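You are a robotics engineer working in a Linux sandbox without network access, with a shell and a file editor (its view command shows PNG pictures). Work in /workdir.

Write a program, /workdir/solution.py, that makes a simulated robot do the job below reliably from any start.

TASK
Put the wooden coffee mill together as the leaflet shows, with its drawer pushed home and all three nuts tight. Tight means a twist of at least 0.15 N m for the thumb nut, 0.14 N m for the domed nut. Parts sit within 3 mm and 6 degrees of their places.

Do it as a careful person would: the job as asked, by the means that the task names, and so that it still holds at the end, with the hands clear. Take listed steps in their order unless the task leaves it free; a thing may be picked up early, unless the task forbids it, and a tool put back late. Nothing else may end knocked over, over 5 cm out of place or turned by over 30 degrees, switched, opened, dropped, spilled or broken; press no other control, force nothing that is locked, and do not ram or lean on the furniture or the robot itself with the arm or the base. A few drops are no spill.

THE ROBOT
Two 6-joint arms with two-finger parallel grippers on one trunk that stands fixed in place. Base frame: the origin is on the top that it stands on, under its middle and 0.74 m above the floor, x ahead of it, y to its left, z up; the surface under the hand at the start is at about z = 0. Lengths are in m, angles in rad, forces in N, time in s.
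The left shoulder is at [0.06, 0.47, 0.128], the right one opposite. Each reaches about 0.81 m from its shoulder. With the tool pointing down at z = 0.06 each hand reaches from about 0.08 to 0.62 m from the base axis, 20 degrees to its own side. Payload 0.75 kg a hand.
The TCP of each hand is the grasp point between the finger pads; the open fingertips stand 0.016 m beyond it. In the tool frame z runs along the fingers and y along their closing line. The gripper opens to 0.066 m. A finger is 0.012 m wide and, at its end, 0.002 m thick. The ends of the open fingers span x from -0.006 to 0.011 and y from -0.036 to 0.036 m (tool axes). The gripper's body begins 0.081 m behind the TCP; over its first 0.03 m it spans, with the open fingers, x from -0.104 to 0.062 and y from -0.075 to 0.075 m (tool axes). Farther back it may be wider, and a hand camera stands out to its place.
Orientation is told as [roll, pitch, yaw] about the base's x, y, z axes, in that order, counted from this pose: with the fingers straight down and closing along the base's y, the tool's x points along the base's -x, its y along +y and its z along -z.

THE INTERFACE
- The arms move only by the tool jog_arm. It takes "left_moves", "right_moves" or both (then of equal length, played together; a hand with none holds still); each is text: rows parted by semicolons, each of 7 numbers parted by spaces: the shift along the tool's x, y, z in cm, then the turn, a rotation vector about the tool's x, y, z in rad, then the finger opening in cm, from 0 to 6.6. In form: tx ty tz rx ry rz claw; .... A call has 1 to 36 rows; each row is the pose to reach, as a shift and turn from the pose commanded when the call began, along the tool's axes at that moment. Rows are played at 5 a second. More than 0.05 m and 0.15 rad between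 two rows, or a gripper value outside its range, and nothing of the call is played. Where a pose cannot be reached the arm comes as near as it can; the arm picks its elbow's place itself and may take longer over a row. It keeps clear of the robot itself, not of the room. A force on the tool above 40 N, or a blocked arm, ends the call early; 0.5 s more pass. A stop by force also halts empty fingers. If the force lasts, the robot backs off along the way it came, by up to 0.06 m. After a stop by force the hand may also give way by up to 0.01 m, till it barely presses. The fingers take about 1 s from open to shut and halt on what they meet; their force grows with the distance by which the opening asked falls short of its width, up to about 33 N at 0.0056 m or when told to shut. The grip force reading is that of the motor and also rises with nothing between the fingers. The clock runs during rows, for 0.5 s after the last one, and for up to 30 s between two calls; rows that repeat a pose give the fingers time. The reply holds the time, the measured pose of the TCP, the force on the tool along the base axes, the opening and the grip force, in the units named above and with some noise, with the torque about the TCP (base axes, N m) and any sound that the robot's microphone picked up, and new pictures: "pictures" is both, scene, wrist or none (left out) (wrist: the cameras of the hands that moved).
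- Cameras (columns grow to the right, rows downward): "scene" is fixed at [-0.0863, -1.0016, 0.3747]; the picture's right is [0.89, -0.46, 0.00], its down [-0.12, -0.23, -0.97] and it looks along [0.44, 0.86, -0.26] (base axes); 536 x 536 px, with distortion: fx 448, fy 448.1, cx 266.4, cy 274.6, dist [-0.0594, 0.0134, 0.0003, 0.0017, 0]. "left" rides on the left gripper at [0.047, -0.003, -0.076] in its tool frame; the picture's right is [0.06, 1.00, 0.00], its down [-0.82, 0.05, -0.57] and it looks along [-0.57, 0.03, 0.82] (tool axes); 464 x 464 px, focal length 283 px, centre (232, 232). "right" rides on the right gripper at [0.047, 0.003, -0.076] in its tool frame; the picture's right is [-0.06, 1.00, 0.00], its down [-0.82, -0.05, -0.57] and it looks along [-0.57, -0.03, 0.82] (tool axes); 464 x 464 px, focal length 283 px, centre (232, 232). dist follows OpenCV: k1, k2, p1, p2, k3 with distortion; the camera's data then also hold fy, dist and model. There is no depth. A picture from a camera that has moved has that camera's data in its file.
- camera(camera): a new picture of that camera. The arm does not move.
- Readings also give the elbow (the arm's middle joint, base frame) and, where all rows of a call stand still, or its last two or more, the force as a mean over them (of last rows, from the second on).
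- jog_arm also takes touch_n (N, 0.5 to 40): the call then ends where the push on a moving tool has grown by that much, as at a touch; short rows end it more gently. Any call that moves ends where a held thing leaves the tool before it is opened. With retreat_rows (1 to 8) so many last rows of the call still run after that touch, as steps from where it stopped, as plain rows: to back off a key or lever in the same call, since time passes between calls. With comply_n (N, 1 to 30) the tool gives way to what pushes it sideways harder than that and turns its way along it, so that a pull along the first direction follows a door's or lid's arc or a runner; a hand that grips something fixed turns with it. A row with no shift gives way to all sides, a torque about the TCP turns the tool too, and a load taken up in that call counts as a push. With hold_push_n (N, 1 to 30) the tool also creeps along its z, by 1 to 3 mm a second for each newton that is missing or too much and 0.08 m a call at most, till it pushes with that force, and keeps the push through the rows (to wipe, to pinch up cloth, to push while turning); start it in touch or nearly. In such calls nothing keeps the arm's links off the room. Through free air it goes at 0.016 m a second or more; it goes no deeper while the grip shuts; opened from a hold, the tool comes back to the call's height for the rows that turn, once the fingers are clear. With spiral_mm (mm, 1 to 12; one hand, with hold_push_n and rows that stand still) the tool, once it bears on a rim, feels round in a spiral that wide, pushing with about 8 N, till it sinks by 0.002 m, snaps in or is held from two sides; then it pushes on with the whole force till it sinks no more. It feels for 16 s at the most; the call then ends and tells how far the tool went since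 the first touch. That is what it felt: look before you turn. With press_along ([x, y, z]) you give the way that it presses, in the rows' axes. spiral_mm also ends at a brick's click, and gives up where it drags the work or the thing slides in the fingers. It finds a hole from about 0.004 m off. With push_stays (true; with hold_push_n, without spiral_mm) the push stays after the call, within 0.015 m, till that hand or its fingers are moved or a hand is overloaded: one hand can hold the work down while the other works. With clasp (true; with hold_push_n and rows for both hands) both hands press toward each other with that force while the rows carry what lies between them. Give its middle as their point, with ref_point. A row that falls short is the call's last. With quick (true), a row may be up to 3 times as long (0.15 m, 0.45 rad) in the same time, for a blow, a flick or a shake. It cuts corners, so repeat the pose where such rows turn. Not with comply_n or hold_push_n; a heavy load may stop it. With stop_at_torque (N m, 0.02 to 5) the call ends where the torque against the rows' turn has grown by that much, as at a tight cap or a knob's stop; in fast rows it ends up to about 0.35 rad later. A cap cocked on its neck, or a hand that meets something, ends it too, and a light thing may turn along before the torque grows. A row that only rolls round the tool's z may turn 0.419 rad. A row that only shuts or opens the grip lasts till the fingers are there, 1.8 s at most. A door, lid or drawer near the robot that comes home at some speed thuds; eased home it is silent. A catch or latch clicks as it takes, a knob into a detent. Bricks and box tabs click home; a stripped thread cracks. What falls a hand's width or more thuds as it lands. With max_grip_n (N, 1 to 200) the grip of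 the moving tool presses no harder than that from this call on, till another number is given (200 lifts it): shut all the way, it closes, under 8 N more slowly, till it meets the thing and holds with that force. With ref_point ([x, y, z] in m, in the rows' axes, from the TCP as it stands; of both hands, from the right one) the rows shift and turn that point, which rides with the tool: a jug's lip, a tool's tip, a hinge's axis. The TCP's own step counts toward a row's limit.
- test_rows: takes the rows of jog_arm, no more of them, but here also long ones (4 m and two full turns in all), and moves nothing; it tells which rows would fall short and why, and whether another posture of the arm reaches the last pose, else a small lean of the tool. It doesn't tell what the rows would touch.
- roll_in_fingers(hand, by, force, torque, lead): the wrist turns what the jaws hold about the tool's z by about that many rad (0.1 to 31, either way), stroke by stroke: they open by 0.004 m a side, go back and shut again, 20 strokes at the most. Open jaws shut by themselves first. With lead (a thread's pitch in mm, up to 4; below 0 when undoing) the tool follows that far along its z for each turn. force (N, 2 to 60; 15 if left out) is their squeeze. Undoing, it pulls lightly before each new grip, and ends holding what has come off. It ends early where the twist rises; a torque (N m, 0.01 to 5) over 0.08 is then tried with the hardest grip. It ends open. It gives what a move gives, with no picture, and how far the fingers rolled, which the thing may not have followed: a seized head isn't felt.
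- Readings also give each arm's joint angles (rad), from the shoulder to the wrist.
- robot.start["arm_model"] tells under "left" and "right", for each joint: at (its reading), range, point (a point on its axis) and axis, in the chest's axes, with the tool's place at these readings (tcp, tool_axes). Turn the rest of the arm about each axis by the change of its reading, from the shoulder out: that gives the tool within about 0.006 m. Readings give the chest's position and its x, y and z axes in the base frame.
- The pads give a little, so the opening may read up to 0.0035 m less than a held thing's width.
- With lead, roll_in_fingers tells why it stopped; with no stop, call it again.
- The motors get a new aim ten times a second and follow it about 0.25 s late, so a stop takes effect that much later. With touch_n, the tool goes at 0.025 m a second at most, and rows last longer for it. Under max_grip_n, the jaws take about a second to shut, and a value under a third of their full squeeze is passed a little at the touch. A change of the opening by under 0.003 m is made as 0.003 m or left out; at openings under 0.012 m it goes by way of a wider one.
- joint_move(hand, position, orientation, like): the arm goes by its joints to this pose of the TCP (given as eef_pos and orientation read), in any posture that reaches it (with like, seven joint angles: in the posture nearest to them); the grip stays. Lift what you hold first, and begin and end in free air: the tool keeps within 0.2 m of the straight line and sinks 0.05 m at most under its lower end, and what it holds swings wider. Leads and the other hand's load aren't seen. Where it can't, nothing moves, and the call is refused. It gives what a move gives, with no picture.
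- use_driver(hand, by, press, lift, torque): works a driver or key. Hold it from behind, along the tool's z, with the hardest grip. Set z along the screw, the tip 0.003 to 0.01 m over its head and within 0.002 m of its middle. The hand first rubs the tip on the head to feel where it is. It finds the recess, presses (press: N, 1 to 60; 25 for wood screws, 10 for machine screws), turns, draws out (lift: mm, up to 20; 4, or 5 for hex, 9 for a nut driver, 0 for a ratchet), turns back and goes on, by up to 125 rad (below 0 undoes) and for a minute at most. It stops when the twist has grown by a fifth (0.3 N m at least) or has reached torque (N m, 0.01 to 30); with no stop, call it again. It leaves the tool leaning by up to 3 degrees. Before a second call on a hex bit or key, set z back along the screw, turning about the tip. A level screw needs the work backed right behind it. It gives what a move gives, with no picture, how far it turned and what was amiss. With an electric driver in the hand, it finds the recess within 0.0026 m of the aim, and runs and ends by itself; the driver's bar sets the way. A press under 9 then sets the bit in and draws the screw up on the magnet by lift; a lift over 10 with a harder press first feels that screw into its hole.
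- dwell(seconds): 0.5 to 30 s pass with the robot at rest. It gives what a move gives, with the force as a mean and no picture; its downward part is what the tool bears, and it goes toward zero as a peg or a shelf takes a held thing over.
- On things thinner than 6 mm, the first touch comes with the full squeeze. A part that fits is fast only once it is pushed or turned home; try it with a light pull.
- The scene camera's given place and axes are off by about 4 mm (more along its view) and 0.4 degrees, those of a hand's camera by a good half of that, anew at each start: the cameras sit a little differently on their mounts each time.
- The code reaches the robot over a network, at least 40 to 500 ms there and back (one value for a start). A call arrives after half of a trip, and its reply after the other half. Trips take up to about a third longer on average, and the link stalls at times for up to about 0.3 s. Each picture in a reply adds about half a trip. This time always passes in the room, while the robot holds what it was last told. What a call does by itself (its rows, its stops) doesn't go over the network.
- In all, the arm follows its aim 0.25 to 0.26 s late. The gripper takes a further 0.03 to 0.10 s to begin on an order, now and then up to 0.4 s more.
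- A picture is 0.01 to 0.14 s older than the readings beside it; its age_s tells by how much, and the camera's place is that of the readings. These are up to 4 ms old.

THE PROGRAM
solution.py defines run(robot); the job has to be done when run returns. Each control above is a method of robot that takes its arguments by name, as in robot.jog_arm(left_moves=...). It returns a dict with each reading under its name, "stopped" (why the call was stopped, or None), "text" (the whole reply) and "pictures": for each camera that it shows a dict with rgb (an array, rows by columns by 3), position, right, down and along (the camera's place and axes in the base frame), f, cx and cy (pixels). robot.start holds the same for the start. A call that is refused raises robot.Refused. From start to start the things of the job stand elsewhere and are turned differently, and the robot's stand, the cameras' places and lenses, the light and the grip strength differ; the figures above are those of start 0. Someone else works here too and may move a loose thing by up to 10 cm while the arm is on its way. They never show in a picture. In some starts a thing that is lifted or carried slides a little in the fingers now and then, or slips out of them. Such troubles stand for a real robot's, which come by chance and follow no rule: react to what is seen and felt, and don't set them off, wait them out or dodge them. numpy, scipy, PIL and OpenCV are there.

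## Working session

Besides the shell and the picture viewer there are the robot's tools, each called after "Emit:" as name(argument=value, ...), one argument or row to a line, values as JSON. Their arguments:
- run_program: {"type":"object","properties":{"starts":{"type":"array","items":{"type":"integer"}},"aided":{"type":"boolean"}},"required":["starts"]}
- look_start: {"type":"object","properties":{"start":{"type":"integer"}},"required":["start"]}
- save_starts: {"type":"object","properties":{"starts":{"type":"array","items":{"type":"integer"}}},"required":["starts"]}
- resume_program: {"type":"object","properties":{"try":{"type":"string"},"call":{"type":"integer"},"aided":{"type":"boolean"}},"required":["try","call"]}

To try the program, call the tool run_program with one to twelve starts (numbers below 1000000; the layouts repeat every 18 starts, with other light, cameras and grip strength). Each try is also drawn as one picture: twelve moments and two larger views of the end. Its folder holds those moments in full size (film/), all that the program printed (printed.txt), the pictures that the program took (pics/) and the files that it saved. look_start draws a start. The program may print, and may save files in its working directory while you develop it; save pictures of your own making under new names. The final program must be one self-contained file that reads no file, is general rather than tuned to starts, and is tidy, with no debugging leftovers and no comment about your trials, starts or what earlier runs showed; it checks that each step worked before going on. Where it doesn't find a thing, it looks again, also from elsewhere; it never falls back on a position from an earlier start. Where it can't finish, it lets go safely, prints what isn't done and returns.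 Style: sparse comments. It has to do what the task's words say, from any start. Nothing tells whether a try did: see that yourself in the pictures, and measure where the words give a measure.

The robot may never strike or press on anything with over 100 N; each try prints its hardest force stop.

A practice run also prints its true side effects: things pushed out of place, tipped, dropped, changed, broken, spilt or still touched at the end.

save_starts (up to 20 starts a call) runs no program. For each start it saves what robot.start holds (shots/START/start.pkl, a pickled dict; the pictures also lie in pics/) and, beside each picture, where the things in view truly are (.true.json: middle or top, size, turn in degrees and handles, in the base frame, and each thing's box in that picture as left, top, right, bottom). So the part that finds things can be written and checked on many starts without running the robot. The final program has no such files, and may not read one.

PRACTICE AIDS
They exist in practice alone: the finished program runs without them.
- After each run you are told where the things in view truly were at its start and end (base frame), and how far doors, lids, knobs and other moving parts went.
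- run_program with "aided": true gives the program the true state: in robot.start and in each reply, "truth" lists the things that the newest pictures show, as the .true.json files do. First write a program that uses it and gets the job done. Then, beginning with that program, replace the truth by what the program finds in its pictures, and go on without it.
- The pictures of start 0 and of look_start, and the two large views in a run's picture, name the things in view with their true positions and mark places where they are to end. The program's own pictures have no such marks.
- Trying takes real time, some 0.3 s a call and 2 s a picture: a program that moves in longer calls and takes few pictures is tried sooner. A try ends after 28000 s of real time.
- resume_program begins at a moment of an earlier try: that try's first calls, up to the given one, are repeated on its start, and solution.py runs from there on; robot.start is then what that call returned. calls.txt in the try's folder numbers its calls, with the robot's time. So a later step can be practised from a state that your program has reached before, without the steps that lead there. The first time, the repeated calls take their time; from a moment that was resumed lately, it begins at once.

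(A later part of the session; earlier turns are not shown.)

```bash
cd /workdir; cat dev/arm.py dev/cell.py
```

```text
FRICTION = np.array([0.003, 0.007, 0.006, 0.003, 0.0045, 0.003])
LOAD_FRICTION = np.array([0, 0.0017, 0, 0, 0, 0])
SAG = np.array([0, 0.0032, 0.0021, 0, 0, 0])
RUN_UP = np.array([0.012, 0.012, 0.012, 0.02, 0.015, 0.02])
EASE = (1, 0.78, 0.58, 0.41, 0.27, 0.16, 0.07, 0)
STRETCH = 0.597


class Trouble(Exception):
    """A step went wrong and may be tried again."""


class Arm:
    """One hand: moves in true coordinates, makes up for joint friction and takes pictures."""

    def __init__(self, robot, name):
        self.robot, self.name = robot, name
        self.side = 1 if name == 'left' else -1
        self.chain = Chain(robot.start['arm_model'][name], np.array(robot.start['chest position']))
        camera = robot.start['pictures'][name]
        axes = Rot.from_matrix(np.array([camera['right'], camera['down'], camera['along']]).T).as_matrix()
        self.given_mount = inv(read_pose(robot.start, name)) @ pose(axes, camera['position'])
        self.opening = OPEN
        self.note(robot.start)
        self.forget()
        self.load, self.grasped = None, None

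    @property
    def mount(self):
        return moved(self.given_mount, self.chain.errors[18:])

    @property
    def T(self):
        return self.chain.true(self.q)

    def note(self, reply):
        self.reply = reply
        joints = np.array(reply[self.name + '_joint angles'])[Chain.USED]
        self.q = self.chain.solve(read_pose(reply, self.name), joints, self.chain.read)[0]
        self.width = reply[self.name + '_grip_width']

    def lag(self, q, heading):
        """How far the command has to lie beyond q for joints that arrive with this heading."""
        load = self.chain.gravity(q)
        return heading * (FRICTION + LOAD_FRICTION * np.abs(load)) - SAG * load

    def play(self, aims, **options):
        """Send joint aims as rows; tells whether all were played."""
        origin = inv(self.chain.read(self.aim))
        steps = [origin @ self.chain.read(aim) for aim in aims]
        rows = [' '.join('%.4f' % v for v in np.r_[D[:3, 3] * 100, rotvec(D[:3, :3]), self.opening * 100]) for D in steps]
        return self.jog(rows, aims[-1], **options)

    def jog(self, rows, aim, **options):
        self.note(self.robot.jog_arm(**{self.name + '_moves': '; '.join(rows)}, **options))
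        self.aim = aim
        if not self.reply['stopped'] and 'out of reach' not in self.reply['text']:
            return True
        self.forget()
        if self.load and 'left the tool' in self.reply['text']:
            (part, grip), self.load = self.load, None
            part.T = self.T @ grip
            raise Trouble('the %s slipped out of the fingers' % part.name)
        return False

    def forget(self):
        self.heading, self.goal = np.zeros(6), self.q
        self.aim = self.q + self.lag(self.q, self.heading)

    def reach(self, goal, near=None):
        """Joint angles that put the tool at goal with the elbow still bent, or None."""
        wrist = apply(goal, (0, 0, -0.2)) - self.chain.shoulder
        if norm(wrist) > STRETCH + 0.03:
            return None
        if near is None:
            bearing = np.arctan2(wrist[1], wrist[0])
            twist = wrap(bearing - yaw_of(goal @ pose(DOWN)))
            near = np.array([-self.side * bearing, 0.2, 1.4, 0, 1.55, -self.side * twist])
        q, ok = self.chain.solve(goal, near, margin=0.06)
        return q if ok and self.stretch(q) < STRETCH else None

    def stretch(self, q):
        return norm(self.chain.links(q)[2][4] - self.chain.shoulder)

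    def line(self, goal, step=0.03, start=None):
        """Joint angles along the straight line to goal."""
        q = self.q if start is None else start
        T = self.chain.true(q)
        d = difference(goal, T)
        n = int(np.ceil(max(norm(d[:3]) / step, norm(d[3:]) / min(0.11, 8 * step), 1e-6)))
        path = [q]
        for k in range(1, n + 1):
            q, ok = self.chain.solve(moved(T, d * k / n), q, margin=0.03)
            if not ok:
                raise Trouble('the %s hand cannot reach there' % self.name)
            path.append(q)
        return path

    def sweep(self, a, b, step=0.03):
        """Joint angles evenly between a and b, near enough for one row each."""
        poses = [self.chain.read(q) for q in np.linspace(a, b, 7)]
        d = np.array([difference(A, B) for A, B in zip(poses, poses[1:])])
        rows = 6 * max(np.linalg.norm(d[:, :3], axis=1).max() / step, np.linalg.norm(d[:, 3:], axis=1).max() / 0.11)
        return list(np.linspace(a, b, int(rows) + 2))

    def follow(self, path, learn=1.0, hold=1, **options):
        """Go along joint angles. In free air, learn takes up that share of what is missed at the end."""
        aims, travel = [], np.zeros(6)
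        for a, b in zip(path, path[1:]):
            self.heading = np.clip(self.heading + (b - a) / 0.001, -1, 1)
            travel = np.where((b - a) * travel >= 0, travel, 0) + b - a
            aims.append(b + self.lag(b, self.heading))
        aims = self.sweep(self.aim, aims[0], 0.045)[1:-1] + aims + aims[-1:] * hold
        while aims:
            count = 36 if len(aims) <= 36 else 30
            if not self.play(aims[:count], **options):
                raise Trouble('the %s hand was stopped: %s' % (self.name, self.reply['stopped'] or 'out of reach'))
            aims = aims[count:]
        self.goal = path[-1]
        self.aim = self.aim + learn * (np.abs(travel) > 0.004) * np.clip(self.q - self.goal, -0.01, 0.01)

    def move(self, goal, step=0.03, **options):
        self.follow(self.line(goal, step), **options)

    def go_on(self, goal, step=0.001, learn=0.0, **options):
        """Slowly on to goal from where the last move was meant to end."""
        self.follow(self.line(goal, step, self.goal), learn, **options)

    def settle(self, goal, tolerance=0.0004, height=0.002, tries=4, back=(0, 0, 0.008)):
        """Come in on goal slowly and with every joint running, as a joint at rest sticks."""
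        q = self.line(goal)[-1]
        run_up = self.line(shift(*back) @ goal, start=q)[-1] - q
        J = self.chain.jacobian(q, goal[:3, 3])[:3]
        for j in np.nonzero(np.abs(run_up) < RUN_UP)[0]:
            sign = np.sign(run_up[j]) if abs(run_up[j]) > 0.004 else -1 if J[:2, j] @ (J @ run_up)[:2] > 0 else 1
            run_up[j] = sign * RUN_UP[j]
        for _ in range(tries):
            self.follow(self.sweep(self.q, q + run_up, 0.015) + [q + run_up * s for s in EASE], learn=0.7)
            miss = difference(self.T, goal)
            if norm(miss[:2]) < tolerance and abs(miss[2]) < height:
                break
        return miss

    def relax(self, share=0.5):
        """Take back the push of a command that lies beyond what the tool touches."""
        self.goal = self.q
        self.play([self.q + self.lag(self.q, share * self.heading)] * 2)

    @property
    def twist(self):
        return self.reply[self.name + '_torque'][2]

    def roll(self, angle, step=0.4, **options):
        """Turn the last joint alone; tells whether it went all the way."""
        for part in np.diff(np.linspace(0, angle, int(abs(angle) / step / 34) + 2)):
            shares = np.linspace(0, 1, int(abs(part) / step) + 2)[1:]
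            rows = ['0 0 0 0 0 %.4f %.4f' % (s * part, self.opening * 100) for s in [*shares, 1]]
            if not self.jog(rows, self.aim + np.eye(6)[5] * part, **options):
                return False
        return True

    def grip(self, opening):
        self.opening = opening
        if not self.play([self.aim] * 2):
            self.play([self.aim] * 2)

    def look(self):
        reply = self.robot.camera(camera=self.name)
        if self.name + '_eef_pos' in reply:
            self.note(reply)
        view = View(reply['pictures'][self.name], self.T @ self.mount)
        view.q, view.width, view.tool = self.q, self.width, self.T
        view.cover(finger_areas(self.width), inv(self.mount))
        return view

    def aimed(self, target, yaw, tilt, distance):
        """The tool pose from which the camera looks at target, tilt away from straight down."""
        T = tool_pose((0, 0, 0), yaw, tilt - CAMERA_TILT)
        camera = T @ self.mount
        return shift(*(np.array(target) - distance * camera[:3, 2] - camera[:3, 3])) @ T

    def bearing(self, p):
        return np.arctan2(*(np.array(p[:2]) - self.chain.shoulder[:2])[::-1])


class Calibration:
    """Finds both arms' errors from sightings of things that stand upright at a known height."""

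    def __init__(self, arms):
        self.arms, self.sightings, self.marks, self.fingers = arms, [], [], {}
        self.covariance = np.eye(len(Chain.SIGMA) * len(arms))

    def new_mark(self, T):
        self.marks.append(T)
        return len(self.marks) - 1

    def camera_jacobian(self, arm, q, point):
        """How the errors, in sigmas, move what the camera sees at point."""
        J = arm.chain.jacobian(q, point)
        tool = arm.chain.true(q)
        blocks = [J, J * arm.chain.gravity(q)]
        for R, pivot in ((np.eye(3), arm.chain.shoulder), (tool[:3, :3], (tool @ arm.mount)[:3, 3])):
            blocks.append(np.block([[R, np.cross(R.T, point - pivot).T], [np.zeros((3, 3)), R]]))
        return np.hstack(blocks) * Chain.SIGMA

    def doubt(self, arm, q, point):
        n, k = len(Chain.SIGMA), self.arms.index(arm)
        J = self.camera_jacobian(arm, q, point)
        return J @ self.covariance[k * n:k * n + n, k * n:k * n + n] @ J.T

    def add(self, arm, view, found, mark):
        floor = np.diag(np.r_[[0.0003] * 3, [0.002] * 3] ** 2)
        weight = np.linalg.cholesky(np.linalg.inv(4 * found.covariance + floor)).T
        self.sightings.append((arm, view.q, inv(view.T) @ found.T, weight, mark))

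    def solve(self):
        n = len(Chain.SIGMA)
        first = n * len(self.arms)
        size = first + 3 * len(self.marks)
        scale = np.maximum(Chain.SIGMA, 1e-9)
        for _ in range(4):
            H = np.diag(np.r_[np.ones(first), np.ones(size - first) * 1e-2])
            g = np.r_[np.concatenate([arm.chain.errors / scale for arm in self.arms]), np.zeros(size - first)]
            for k, arm in enumerate(self.arms):
                if arm.name in self.fingers:
                    offset, weight = self.fingers[arm.name]
                    J, part = weight * Chain.SIGMA[18:], slice(k * n + 18, k * n + n)
                    H[part, part] += J.T @ J
                    g[part] += J.T @ weight @ (arm.chain.errors[18:] - offset)
            self.misfit = []
            for arm, q, seen, weight, mark in self.sightings:
                T, k = arm.chain.true(q) @ arm.mount @ seen, self.arms.index(arm)
                r = weight @ difference(T, self.marks[mark])
                J = np.zeros((6, size))
                J[:, k * n:k * n + n] = weight @ self.camera_jacobian(arm, q, T[:3, 3])
                J[:, first + 3 * mark:first + 3 * mark + 3] = -weight[:, [0, 1, 5]]
                self.misfit.append(norm(r))
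                trust = 1 if _ < 2 else 1 / (1 + (norm(r) / 5) ** 2)
                H += trust * J.T @ J
                g += trust * J.T @ r
            step = -np.linalg.solve(H, g)
            for k, arm in enumerate(self.arms):
                arm.chain.errors = arm.chain.errors + step[k * n:k * n + n] * Chain.SIGMA
            for m, (x, y, turn) in enumerate(step[first:].reshape(-1, 3)):
                self.marks[m] = moved(self.marks[m], np.array([x, y, 0, 0, 0, turn]))
        self.covariance = np.linalg.inv(H)[:first, :first]


FIXED = [drum(48, 0, 45), drum(35, 45, 105), drum(22, 105, 160, -15), drum(22, 160, 220, -45), drum(22, 220, 300, -85),
         *(prism(150, 260, z, z + 45, 622 + 0.7 * z, -390) for z in range(0, 270, 45))]
UNSEEN = {'left': prism(140, 160, 0, 138, 320, 270), 'right': prism(140, 160, 0, 60, 320, -330)}
FLOOR = 0.024
MARGIN = 0.015
FOUND = 0.42
MIDDLE = spin(-np.pi / 2, (0.245, -0.04, 0))
SIDES = {'left': (0.32, 0.24), 'right': (0.32, -0.33)}
BOX_VIEWS = ((0, 0.85, 0.3), (0.7, 0.65, 0.26), (1.4, 0.6, 0.24), (0, 0.45, 0.22), (-0.7, 0.65, 0.24),
             (-1.3, 0.6, 0.23), (-0.8, 1.1, 0.25), (0, 1.2, 0.27), (0.6, 1.1, 0.26), (0, 0.7, 0.2))
TABLE_VIEWS = ((0, 0.06, 0, 0.35), (0, -0.06, 0, 0.35), (0.04, 0, 0.8, 0.6), (-0.04, 0, 1.5, 0.5))


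def upright(T, z):
    return spin(yaw_of(T), (T[0, 3], T[1, 3], z))


def best(fits):
    return max(fits, key=lambda f: f.score, default=Fit(np.eye(4), 0.0, 0))


class Cell:
    """The two arms, what stands where, and clear ways between."""

    def __init__(self, robot):
        self.left, self.right = Arm(robot, 'left'), Arm(robot, 'right')
        self.arms = {'left': self.left, 'right': self.right}
        self.calibration = Calibration([self.left, self.right])
        self.box, self.drawer, self.shaft, self.crank = Box(), Drawer(), Shaft(), Crank()
        self.steps = [self.drawer, Ring(), self.shaft, Hopper(), Bridge(), ThumbNut(-0.05), ThumbNut(0.05),
                      Collar(), self.crank, DomedNut()]
        self.unseen = dict(UNSEEN)

    def standing(self, skip=()):
        held = [arm.load[0] for arm in self.arms.values() if arm.load]
        return [p for p in [self.box] + self.steps if p.T is not None and p not in held and p not in skip]

    def room(self, points, skip=()):
        """Least distance from points to anything that stands about."""
        centre = (points.min(0) + points.max(0)) / 2
        radius = norm(points.max(0) - centre)
        least = 0.04
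        things = [(np.eye(4), FIXED + list(self.unseen.values()))] + [(inv(p.T), p.solids) for p in self.standing(skip)]
        for T, solids in things:
            near = [s for s in solids if distance(apply(T, [centre]), s)[0] < radius + least]
            if near:
                local = apply(T, points)
                least = min(least, *(distance(local, s).min() for s in near))
        return least

    def clear(self, arm, q):
        if q is None:
            return False
        points = hand_points(arm.opening if not arm.load else arm.width)
        if arm.load:
            points = np.vstack([points, apply(arm.load[1], arm.load[0].points)])
        points = apply(arm.chain.true(q), points)
        return min(self.room(points), points[:, 2].min() - FLOOR) > MARGIN

    def route(self, arm, goal, step=0.03):
        """Joint angles up, across and down to goal, no higher than needed."""
        def rise(way):
            T = shift(z=0.015) @ arm.chain.true(way[-1])
            inward = np.r_[(arm.chain.shoulder - T[:3, 3])[:2], 0]
            for back in (0, 0.015, 0.03, 0.05):
                q = arm.reach(shift(*inward * back) @ T, way[-1])
                if q is not None and T[2, 3] < 0.45:
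                    return way.append(q)
            raise Trouble('the %s hand finds no clear way' % arm.name)

        end = arm.reach(goal, arm.q if norm(difference(goal, arm.T)[3:]) < 0.5 else None)
        end = arm.reach(goal) if end is None else end
        if end is None:
            raise Trouble('the %s hand cannot reach there' % arm.name)
        ways = [arm.q], [end]
        for way in ways:
            while not self.clear(arm, way[-1]):
                rise(way)
        while True:
            across = arm.sweep(ways[0][-1], ways[1][-1], step)
            if all(self.clear(arm, q) for q in across[1:-1]):
                return ways[0][:-1] + across + ways[1][-2::-1]
            rise(min(ways, key=lambda way: arm.chain.true(way[-1])[2, 3]))

    def travel(self, arm, goal, **options):
        arm.follow(self.route(arm, goal), **options)

    def park(self, arm):
        """Out of the other hand's way, with the box in view."""
        arm.opening = OPEN
        goal = tool_pose((0.3, 0.3 * arm.side, 0.25), -1.7 * arm.side, 0.2)
        if norm(difference(goal, arm.T)) > 0.03:
            self.travel(arm, goal)

    def look_from(self, arm, goal):
        self.travel(arm, goal, hold=2)
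        return arm.look()

    def look_at(self, arm, target, yaw, tilt, away):
        """A picture of target from about that direction, or None if the arm cannot get there."""
        for more in (0, 0.15, 0.3, 0.45):
            goal = arm.aimed(target, yaw, tilt + more, away + 0.08 * more)
            if self.clear(arm, arm.reach(goal)):
                return self.look_from(arm, goal)
        return None


class Sight(Cell):
    """Finds the box and the parts in the hand cameras' pictures."""

    def around(self, T, skip=()):
        """Shapes near T that may hide a part of it."""
        things = [(p.shape, p.T) for p in self.standing(skip) if norm(p.T[:2, 3] - T[:2, 3]) < 0.16]
        return things + [(arm.load[0].shape, arm.T @ arm.load[1]) for arm in self.arms.values()
                         if arm.load and arm.load[0] not in skip]

    def calibrate(self, arm):
        """Learn the arm's errors from views of the box and of its own fingers."""
        cal, B, count = self.calibration, MIDDLE if self.box.T is None else self.box.T, 0
        for turn, tilt, away in BOX_VIEWS:
            centre = B[:3, 3] + (0, 0, 0.1)
            view = self.look_at(arm, centre, arm.bearing(centre) - arm.side * turn, tilt, away)
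            if view is None:
                continue
            doubt = cal.doubt(arm, view.q, B[:3, 3])
            if not cal.marks:
                places = search([view], Box.shape, B, 0.13, np.radians(np.arange(-75, 76, 7.5)), keep=5)
                spread = spread_of(doubt + np.diag([0.003, 0.003, 0, 0, 0, 0.06]) ** 2)
            else:
                radius = 3 * np.sqrt(doubt[0, 0] + doubt[1, 1]) + 0.005
                places = search([view], Box.shape, B, min(radius, 0.07), (-0.1, 0, 0.1) if radius > 0.03 else (0,), keep=3)
                spread = spread_of(4 * doubt + np.diag([0.003, 0.003, 0.003, 0.02, 0.02, 0.03]) ** 2)
            found = best(fit([view], Box.shape, T, spread, reaches=(8, 6, 4, 2.5)) for _, T in places)
            found = fit([view], Box.shape, found.T, freedom(found.T, (10, 10, 10), (5, 5, 5)), reaches=(3, 2.5))
            if found.score < 0.5:
                note('cal missed', arm.name, turn, tilt, '%.2f' % found.score, show=(view, [(Box.shape, found.T)]))
                continue
            if not cal.marks:
                cal.new_mark(upright(found.T, 0))
            cal.add(arm, view, found, 0)
            cal.solve()
            B = self.box.T = cal.marks[0]
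            count += 1
        if count < 3:
            raise Trouble('the %s camera does not find the box' % arm.name)
        self.sight_fingers(arm)
        self.box.T = cal.marks[0]
        note('cal', arm.name, count, 'views, misfit %.1f' % max(cal.misfit))

    def sight_fingers(self, arm):
        offsets, weights = [], []
        for yaw, lean in ((-0.5, -0.2), (-1.2, -0.3), (0.2, -0.4)):
            self.travel(arm, tool_pose((0.3, 0.3 * arm.side, 0.22), yaw * arm.side, lean))
            for opening in (0.025, OPEN):
                arm.grip(opening)
                view = arm.look()
                view.T, view.covered = np.eye(4), np.zeros_like(view.covered)
                T = inv(arm.mount)
                spread = about(freedom(T, (1.5, 1.2, 1.8), (0.2, 0.2, 0.2)), T, np.zeros(3))
                starts = [T @ shift(x, y) for x in (0, -0.002, 0.002) for y in (0, -0.002, 0.002)]
                found = best(fit([view], finger_edges(arm.width), S, spread, reaches=(8, 6, 4, 2.5), prior=T) for S in starts)
                change = np.block([[-np.eye(3), -np.cross(found.T[:3, 3], np.eye(3)).T], [np.zeros((3, 3)), -np.eye(3)]])
                change = np.kron(np.eye(2), arm.mount[:3, :3]) @ change
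                covariance = 4 * change @ found.covariance @ change.T + np.diag([0.0002] * 3 + [0.002] * 3) ** 2
                note('fingers', arm.name, '%.2f' % found.score, (difference(inv(found.T), arm.mount) * 1000).round(1))
                if found.score > 0.7:
                    offsets.append(difference(inv(found.T), arm.given_mount))
                    weights.append(np.linalg.inv(covariance))
            if len(offsets) > 1:
                break
        if offsets:
            weight = sum(weights)
            offset = np.linalg.solve(weight, sum(w @ o for w, o in zip(weights, offsets)))
            self.calibration.fingers[arm.name] = offset, np.linalg.cholesky(weight).T
            self.calibration.solve()

    def match(self, view, part, T, slack=0.003, others=()):
        """The part fitted near T in one view; its score counts the mark too."""
        slack *= 1000
        found = fit([view], part.shape, T, freedom(T, (slack, slack, 1.2), (0.3, 0.3, 5 if part.period else 0)), others, (5, 3, 2.5))
        if part.mark and found.count:
            mark = fit([view], part.mark, found.T, freedom(T, (0.2, 0.2, 0), (0, 0, 0)), [(part.shape, found.T), *others], (2.5,))
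            if mark.count > 5:
                found.score = 0.65 * found.score + 0.35 * mark.score
        return found

    def candidates(self, views, part, place, radius, heights):
        """Likely poses of a part that stands upright, as (score, pose) pairs."""
        turns = part.turns(np.radians(7.5 if part.period > 2 else 30))
        found = []
        for z in heights:
            for _, T in search(views, part.shape, shift(place[0], place[1], z), radius, turns, keep=6, detail=60):
                fits = [self.match(view, part, T) for view in views]
                counts, scores = np.array([(f.count, f.score) for f in fits]).T
                shares = np.where(counts > 0.4 * counts.max(), counts / max(counts.max(), 1), 0)
                weights = shares * scores ** 4 + 1e-9
                T = upright(moved(T, weights @ [difference(f.T, T) for f in fits] / weights.sum()), z)
                if not any(part.overlaps(T, p, p.T) or p.overlaps(p.T, part, T) for p in self.standing([part])):
                    found.append(((shares @ scores + 0.15) / (shares.sum() + 0.5), T))
        return sorted(found, key=lambda f: -f[0])[:5]

    def survey(self, arm, parts, place, radius, heights=None):
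        """Look over the table round place and share out what is seen among the parts."""
        arm.opening = OPEN
        views = [self.look_at(arm, (place[0] + x, place[1] + y * arm.side, BOARD), -turn * arm.side, tilt, 0.3)
                 for x, y, turn, tilt in TABLE_VIEWS]
        views = [view for view in views if view]
        for part in parts:
            part.T = None
        if not views:
            return
        choices = [(0.0, [])]
        for part in parts:
            found = self.candidates(views, part, place, radius, heights or [part.rest])
            if not heights and (not found or found[0][0] < FOUND):
                found += self.candidates(views, part, place, radius, {BOARD, 0.0} - {part.rest})
            note('survey', part.name, *['%.2f' % s for s, _ in found])
            choices += [(total + score - FOUND, taken + [(part, T)]) for total, taken in choices for score, T in found
                        if score > FOUND and not any(part.overlaps(T, p, U) or p.overlaps(U, part, T)
                                                     or p is part or norm((T - U)[:2, 3]) < 0.015 for p, U in taken)]
            choices = sorted(choices, key=lambda c: -c[0])[:40]
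        for part, T in choices[0][1]:
            part.T = T

    def sight_box(self, view, B=None):
        """The box as this view shows it; B is a pose seen a moment ago, to be corrected only a little."""
        others = self.around(self.box.T, [self.box])
        found = None
        if B is not None:
            found = fit([view], Box.shape, B, freedom(B, (0.5, 0.5, 0.4), (0.1, 0.1, 0.2)), others, (3, 2.5))
        if not found or found.score < 0.55:
            B = self.box.T
            found = fit([view], Box.shape, B, freedom(B, (4, 4, 1), (0.3, 0.3, 2)), others, (12, 6, 4, 2.5))
        if found.score < 0.55:
            found = best([found, self.seek_box(view, 0.02, np.radians(np.arange(-9, 10, 3)))])
        note('box', '%.2f' % found.score, found.count, (difference(found.T, self.box.T) * 1000).round(1)[[0, 1, 2, 5]], show=(view, [(Box.shape, found.T)] + others))
        if found.score < 0.45 or found.count < 60:
            raise Trouble('the box is not where it was')
        self.move_box(found.T)
        return found.T

    def seek_box(self, view, radius, turns):
        B = self.box.T
        mounted = [(p.shape, inv(B) @ p.T) for p in self.steps if p.mounted]
        held = [(arm.load[0].shape, arm.T @ arm.load[1]) for arm in self.arms.values() if arm.load]
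        mill = total([Box.shape] + [shape.at(T) for shape, T in mounted])
        return best(fit([view], Box.shape, T, freedom(T, (3, 3, 1), (0.3, 0.3, 3)), held + [(s, T @ X) for s, X in mounted], (6, 4, 2.5))
                    for _, T in search([view], mill, B, radius, turns))

    def find_box(self, arm):
        """Look for the box from farther off, wherever it may have got to."""
        centre = self.box.T[:3, 3] + (0, 0, 0.06 if arm.load else 0.1)
        for turn in (0, 0.7, -0.7):
            view = self.look_at(arm, centre, arm.bearing(centre) + turn, 0.8, 0.3)
            if view:
                found = self.seek_box(view, 0.12, np.radians(np.arange(-45, 46, 7.5)))
                note('find box', '%.2f' % found.score, found.count, (difference(found.T, self.box.T) * 1000).round(1)[[0, 1, 2, 5]], show=(view, [(Box.shape, found.T)]))
                if found.score > 0.5:
                    return self.move_box(found.T)
        raise Trouble('the box is not to be seen')

    def move_box(self, T):
        T = upright(T, 0)
        for part in self.steps:
            if part.mounted:
                part.T = T @ inv(self.box.T) @ part.T
        self.box.T = T

    def sight_part(self, view, part):
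        """A loose part's pose, corrected from a close view."""
        turns = {0: (0,), np.pi / 2: np.radians(np.arange(-45, 45, 10))}.get(part.period, (-0.1, 0, 0.1))
        others = self.around(part.T, [part])
        found = best(self.match(view, part, T, others=others) for _, T in search([view], part.shape, part.T, 0.012, turns, keep=6))
        note('refind', part.name, '%.2f' % found.score, (difference(found.T, part.T) * 1000).round(1)[[0, 1, 2, 5]], show=(view, [(part.shape, found.T)]))
        if found.score < FOUND:
            raise Trouble('the %s is not where it was' % part.name)
        return found.T

    def sight_load(self, arm, view):
        """Correct the pose of the part in the hand, which may have slid in the fingers."""
        part, pads = arm.load[0], shift(0.002, 0, 0.011)

        def near(T, shifts, turns):
            spread = about(freedom(view.tool, shifts, np.multiply(turns, (1, 1, part.period > 0))), T, (view.tool @ pads)[:3, 3])
            return fit([view], part.shape, T, spread, reaches=(8, 6, 4, 2.5))

        found = near(view.tool @ arm.grasped[-1], (1.2, 0.7, 0.8), (1.2, 2, 3))
        slides = [(0, z, roll, pitch) for z in (0, 0.004, 0.008) for roll, pitch in ((0, 0), (0.06, 0), (-0.06, 0), (0, 0.13), (0, -0.13))]
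        slides += [(x, z, 0, 0) for x in (-0.004, 0.004) for z in (0, 0.005)]
        starts = [pads @ pose(rotation((roll, pitch, 0)), (x, 0, z)) @ inv(pads) @ arm.grasped[0] for x, z, roll, pitch in slides]
        slid = best(near(view.tool @ T, (2.5, 0.7, 2.5), (2, 6, 4)) for T in starts + [arm.load[1]])
        note('load', '%.2f/%.2f' % (found.score, slid.score), found.count, (difference(inv(view.tool) @ found.T, arm.grasped[0]) * 1000).round(1), (difference(inv(view.tool) @ slid.T, arm.grasped[0]) * 1000).round(1) if slid.score > found.score + 0.03 else '', show=(view, [(part.shape, found.T)]))
        if slid.score > found.score + 0.05:
            found = slid
            arm.grasped.append(inv(view.tool) @ found.T)
        arm.load = part, inv(view.tool) @ found.T
        return found.score
```

```bash
cd /workdir; sed -n 1,280p dev/job.py
```

```text
WIND = 2.85
ATTEMPTS = 4
TORQUES = (0.22, 0.22, 0.22, 0.2, 0.2, 0.18)
MOUTH = shift(0, -0.133, 0.010)


def heading(T):
    return yaw_of(T @ pose(DOWN))


class Job(Sight):
    """The steps of the leaflet."""
    way_back = None

    def strain(self, arm, T):
        return wrap(heading(T) - arm.bearing(T[:3, 3])) ** 2

    def spare(self, arm, T, opening, lift, skip):
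        """Room round the hand at T, or -1 if it cannot get there from above."""
        q = arm.reach(shift(z=lift) @ T)
        if q is None or arm.reach(T, q) is None:
            return -1
        return self.room(apply(T, hand_points(opening)), skip)

    def plan(self, arm, part):
        """The grasp and the seat that suit the arm and leave it room at both ends; a part in the hand keeps its grasp."""
        known = {}

        def burden(T, opening, lift):
            key = (T.round(4) + 0.0).tobytes()
            if key not in known:
                room = self.spare(arm, T, opening, lift, [part])
                known[key] = np.inf if room <= 0 else (300 * max(0, 0.004 - room)
                                                       + 40 * max(0, arm.stretch(arm.reach(shift(z=lift) @ T)) - 0.575))
            return known[key]

        key = spin(wrap(yaw_of(inv(self.box.T) @ self.shaft.T), np.pi / 2) if part.keyed else 0)
        options = [(2 * cost + 0.15 * self.strain(arm, part.T @ G) + 0.5 * self.strain(arm, self.box.T @ seat @ key @ G), G, seat @ key)
                   for G, cost in ([(inv(arm.load[1]), 0)] if arm.load else part.grasps()) for seat in part.seats()]
        choice = np.inf, None, None
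        for cost, G, seat in sorted(options, key=lambda o: o[0]):
            if cost < choice[0]:
                cost += burden(self.box.T @ seat @ G, part.width + 0.008, part.entries[0] + 0.02)
            if cost < choice[0] and not arm.load:
                cost += burden(part.T @ G, part.width + part.gap, 0.04)
            if cost < choice[0]:
                choice = cost, G, seat
        if choice[1] is None:
            raise Trouble('there is no way to take the %s to its place' % part.name)
        note('plan', part.name, 'cost %.2f' % choice[0], 'yaw', np.degrees([heading(part.T @ choice[1]), heading(self.box.T @ choice[2] @ choice[1])]).round(), 'lean', np.degrees(tilt_of(choice[1] @ pose(DOWN))).round())
        return choice[1:]

    def find(self, arm, part, near):
        """Look for a part round near, and then over its whole side of the table."""
        for place, radius in ((near, 0.13), (SIDES[arm.name], 0.22)):
            self.survey(arm, [part], place, radius, {part.rest, BOARD, 0.0})
            if part.T is not None:
                return
        raise Trouble('the %s is not to be seen' % part.name)

    def close_on(self, arm, goal, part):
        """Come down round a part and shut the fingers on it."""
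        arm.opening = part.width + part.gap
        arm.settle(shift(z=0.016) @ goal, 0.0006)
        arm.go_on(shift(z=0.005) @ goal, 0.0015, learn=0.7)
        arm.go_on(goal)
        if arm.T[2, 3] > goal[2, 3] + 0.0015:
            arm.go_on(shift(z=-0.002) @ goal)
        arm.relax(-0.4)
        if arm.T[2, 3] > goal[2, 3] + 0.004:
            raise Trouble('the %s fingers met something' % arm.name)
        arm.grip(0)
        note('closed', (difference(arm.T, goal) * 1000).round(1)[:3], 'width', arm.width, arm.reply[arm.name + '_gripper_force'])
        if not max(part.width - 0.004, 0.0004) < arm.width < part.width + 0.004:
            raise Trouble('the %s fingers missed their hold' % arm.name)

    def pick(self, arm, part, G):
        arm.opening = OPEN
        part.T = self.sight_part(self.look_from(arm, shift(z=0.04) @ part.T @ G), part)
        arm.opening = max(part.width + part.gap, 0.03)
        arm.move(shift(z=0.022) @ part.T @ G, 0.008, hold=2)
        if norm(difference(self.sight_part(arm.look(), part), part.T)[:2]) > 0.003:
            raise Trouble('the %s has moved' % part.name)
        self.close_on(arm, part.T @ G, part)
        grip = inv(arm.T) @ part.T
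        grip[1, 3] = inv(G)[1, 3]
        arm.load, arm.grasped = (part, grip), [grip]
        arm.move(shift(z=0.03) @ arm.T, 0.006)
        self.sight_load(arm, arm.look())

    def put_back(self, arm):
        part, grip = arm.load
        goal = part.T @ inv(grip)
        self.travel(arm, shift(z=0.03) @ goal)
        arm.settle(shift(z=0.016) @ goal)
        self.sink(arm, goal, 0.016, -0.002)
        self.release(arm)

    def release(self, arm):
        part, grip = arm.load
        part.T, arm.load = arm.T @ grip, None
        arm.opening = part.width + 0.008
        arm.relax(0)
        arm.move(shift(z=0.025) @ arm.T, 0.005)

    def slide_box(self, goal):
        """Hold the box's top between its bore and its edge, and slide it to goal."""
        for _ in range(3):
            miss = difference(self.box.T, goal)
            note('box off', (miss * 1000).round(1)[[0, 1, 5]])
            if norm(miss[:2]) < 0.005 and abs(miss[5]) < 0.06:
                return
            options = [(max(self.strain(arm, B @ G) for B in (self.box.T, goal)) + (arm is self.right), arm, G)
                       for arm in self.arms.values() for G, _ in self.box.grasps()
                       if min(self.spare(arm, B @ G, 0.058, 0.04, [self.box, self.drawer]) for B in (self.box.T, goal)) > 0.008]
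            if not options:
                raise Trouble('neither hand can move the box')
            _, arm, G = min(options, key=lambda o: o[0])
            self.park(self.left if arm is self.right else self.right)
            arm.opening = OPEN
            B = self.sight_box(self.look_from(arm, shift(z=0.04) @ self.box.T @ G))
            self.close_on(arm, B @ G, self.box)
            hold = inv(self.box.T) @ arm.T
            arm.move(goal @ hold, 0.004)
            arm.opening = 0.056
            arm.relax(0)
            self.move_box(arm.T @ inv(hold))
            arm.move(shift(z=0.04) @ arm.T, 0.008)
            self.sight_box(arm.look())

    def box_poses(self):
        """Poses of the box that suit both hands, the nearest to where it was found first."""
        moves = [(x, y, turn) for x in np.arange(-0.03, 0.09, 0.014) for y in np.arange(-0.108, 0.07, 0.012)
                 for turn in np.radians([0, -10, -20, 10, 20])]
        moves.sort(key=lambda m: np.hypot(*m[:2]) / 0.02 + abs(m[2]) / 0.25)
        poses = (moved(self.home, np.array([x, y, 0, 0, 0, turn])) for x, y, turn in moves)
        return (B for B in poses if self.workable(B, 0.01))

    def workable(self, B, margin=0.0):
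        """Whether the left hand reaches the middle of a box at B, and the right hand its far post."""
        middle, post = B[:2, 3] - self.left.chain.shoulder[:2], (apply(B, (-0.05, 0, 0)) - self.right.chain.shoulder)[:2]
        return norm(middle) < 0.592 - margin and norm(post) < 0.525 - margin

    def pusher(self, B, x, out, gap):
        """The tool pose with the shut fingers gap short of the drawer's front; it leans back to pass under the top."""
        lean = np.interp(out, (0, 0.045), (0.4, 0.2))
        return B @ shift(y=-out - gap) @ Drawer.seat @ pinch(np.copysign(25, x), 12 * lean - 53, 25, np.pi / 2, lean)

    def drawer_grasp(self, B, margin):
        """A grasp that takes the drawer into a box at B, or None."""
        arm, skip = self.left, [self.drawer, self.box]
        if self.room(apply(B @ MOUTH, self.drawer.points), skip) < margin:
            return None
        for G, _ in self.drawer.grasps():
            poses = [B @ MOUTH @ G] + [self.pusher(B, G[0, 3], out, 0.008) for out in (0.045, 0)]
            if (all(self.spare(arm, T, 0.02, 0.05, skip) > margin + 0.006 for T in poses)
                    and self.spare(arm, self.drawer.T @ G, 0.02, 0.04, skip) > 0.002):
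                return G
        return None

    def fit_drawer(self):
        arm, drawer = self.left, self.drawer
        poses = (B for B in self.box_poses() if self.drawer_grasp(B, 0.014) is not None)
        while (G := self.drawer_grasp(self.box.T, 0.007)) is None or not self.workable(self.box.T):
            goal = next(poses, None)
            if goal is None:
                raise Trouble('there is no room in front of the box for the drawer')
            self.slide_box(goal)
        note('drawer grasp', G[:3, 3], np.degrees(tilt_of(G @ pose(DOWN))))
        self.park(self.right)
        arm.opening = OPEN
        B = self.sight_box(self.look_from(arm, shift(z=0.02) @ self.box.T @ MOUTH @ G))
        watched = self.sight_box(self.right.look())
        self.pick(arm, drawer, G)

        def at(x, y, z=0.0):
            return B @ shift(x, y - 0.063, 0.010 + z) @ inv(arm.load[1])

        self.travel(arm, at(0, -0.070, 0.04))
        for x in (0, 0.001, -0.001, 0.002, -0.002):
            arm.move(at(x, -0.068, 0.012), 0.006)
            before, watched = watched, self.sight_box(self.right.look())
            B = watched @ inv(before) @ B if norm(difference(watched, before)[:2]) > 0.002 else B
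            self.sight_load(arm, arm.look())
            arm.settle(at(x, -0.060, 0.003), 0.0005, 0.0012, back=B[:3, :3] @ (0, -0.004, 0.006))
            arm.go_on(at(x, -0.057, -0.001))
            tell('drawer', 'mill box')
            arm.go_on(at(x, -0.043, -0.001))
            pushed = difference(self.sight_box(self.right.look()), watched)
            note('in', (B[:3, :3].T @ difference(arm.T, at(x, -0.043))[:3] * 1000).round(1), (pushed * 1000).round(1))
            if norm((difference(arm.T, at(x, -0.043)) - pushed)[:2]) < 0.005:
                break
            arm.move(at(x, -0.066), 0.003)
        else:
            raise Trouble('the drawer does not go in')
        arm.go_on(at(x, -0.017 - inv(arm.load[1])[1, 3]), 0.003)
        self.release(arm)
        drawer.mounted, drawer.side = True, G[0, 3]

    def sight_drawer(self, view):
        """How far the drawer stands out of the box."""
        B = self.sight_box(view)
        found = best(fit([view], Drawer.mark, B @ shift(y=-out) @ Drawer.seat, freedom(B, (0.7, 3, 0.5 + 40 * out), (0.3 + 50 * out, 0.3, 0.7)),
                         [(Box.shape, B)], (6, 4, 2.5)) for out in np.arange(0, 0.08, 0.005))
        out = -(inv(B @ Drawer.seat) @ found.T)[1, 3]
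        note('drawer out %.1f' % (out * 1000), '%.2f' % found.score, found.count, show=(view, [(Drawer.shape, found.T), (Box.shape, B)]))
        if found.score < FOUND:
            self.drawer.mounted = False
            raise Trouble('the drawer is not in the box')
        self.drawer.T = self.box.T @ shift(y=-out) @ Drawer.seat
        return out

    def push_drawer(self):
        arm, x = self.left, self.drawer.side
        out = -(inv(self.box.T @ Drawer.seat) @ self.drawer.T)[1, 3]
        for _ in range(5):
            arm.opening = OPEN
            out = self.sight_drawer(self.look_from(arm, shift(z=0.04) @ self.pusher(self.box.T, x, out, 0.008 + max(0, 0.03 - out))))
            tell('drawer', 'mill box')
            if out < 0.0012:
                return
            arm.grip(0)
            arm.move(self.pusher(self.box.T, x, out, 0.008), 0.006)
            arm.move(self.pusher(self.box.T, x, 0, -0.004), 0.002)
            arm.move(shift(z=0.01) @ self.pusher(self.box.T, x, 0, 0.015), 0.006)
            out, self.drawer.T = 0, self.box.T @ Drawer.seat
        raise Trouble('the drawer does not go home')

    def overlook(self, arm, T):
        """A clear pose over T, drawn back until the camera has the near edge of the box's top in view."""
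        for rise in np.arange(0, 0.1, 0.01):
            camera = shift(z=rise) @ T @ arm.mount
            ray = camera[:3, :3] @ (0, -0.8, 1)
            near = camera[:3, 3] + ray * (0.095 - camera[2, 3]) / ray[2]
            ahead = spin(heading(T))[:3, 0]
            back = shift(*-ahead * max(0, (near - self.box.T[:3, 3]) @ ahead + 0.095)) @ shift(z=rise) @ T
            if self.clear(arm, arm.reach(back)):
                return back
        return T

    def sink(self, arm, goal, height, lowest):
        """Lower the tool from height over goal until it is held up; tells how high it then is."""
        while True:
            before = arm.T[2, 3]
            height -= 0.005
            arm.go_on(shift(z=height) @ goal)
            reached = arm.T[2, 3] - goal[2, 3]
            if reached < lowest or reached - height > 0.008 and before - arm.T[2, 3] < 0.001 or reached - height > 0.014:
                note('sunk to %.1f' % (reached * 1000), (difference(arm.T, goal) * 1000).round(1)[[0, 1, 3, 4, 5]])
                return reached

    def place(self, arm, part, seat):
        """Lower the part in the hand on to its seat, or on to its thread."""
        def goal(height=0.0):
            return shift(z=height) @ B @ seat @ inv(arm.load[1])

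        B, top, height = self.box.T, part.entries[0] + 0.02, part.entries[-1] + 0.004
        for attempt in range(6):
            view = self.look_from(arm, self.overlook(arm, goal(top)))
            self.sight_load(arm, view)
            B = self.sight_box(view)
            if self.spare(arm, goal(), arm.width, top, [part]) <= 0:
                seat = self.plan(arm, part)[1]
            over = self.route(arm, goal(top), 0.02)
            arm.follow(over + arm.line(goal(height + 0.01), 0.008, over[-1])[1:], learn=0)
            view = arm.look()
            self.sight_load(arm, view)
            B = self.sight_box(view, B) @ spin(2.2 * attempt) @ shift(0.0008 * (attempt > 1)) @ spin(-2.2 * attempt)
            arm.settle(goal(height))
            reached = self.sink(arm, goal(), height, part.thread - 0.003)
            for turn in (0.3, -0.6, 0.9, -1.2, 1.45) if part.keyed else ():
                if 0.005 < reached < part.entries[0] - 0.005:
                    arm.roll(turn, 0.06)
                    seat = seat @ spin(-turn)
                    reached = arm.T[2, 3] - goal()[2, 3]
                    note('wiggle', turn, 'reached %.1f' % (reached * 1000))
                    if reached < part.entries[0] - 0.014:
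                        arm.goal = arm.line(goal(reached))[-1]
                        reached = self.sink(arm, goal(), reached, -0.003)
                        break
```

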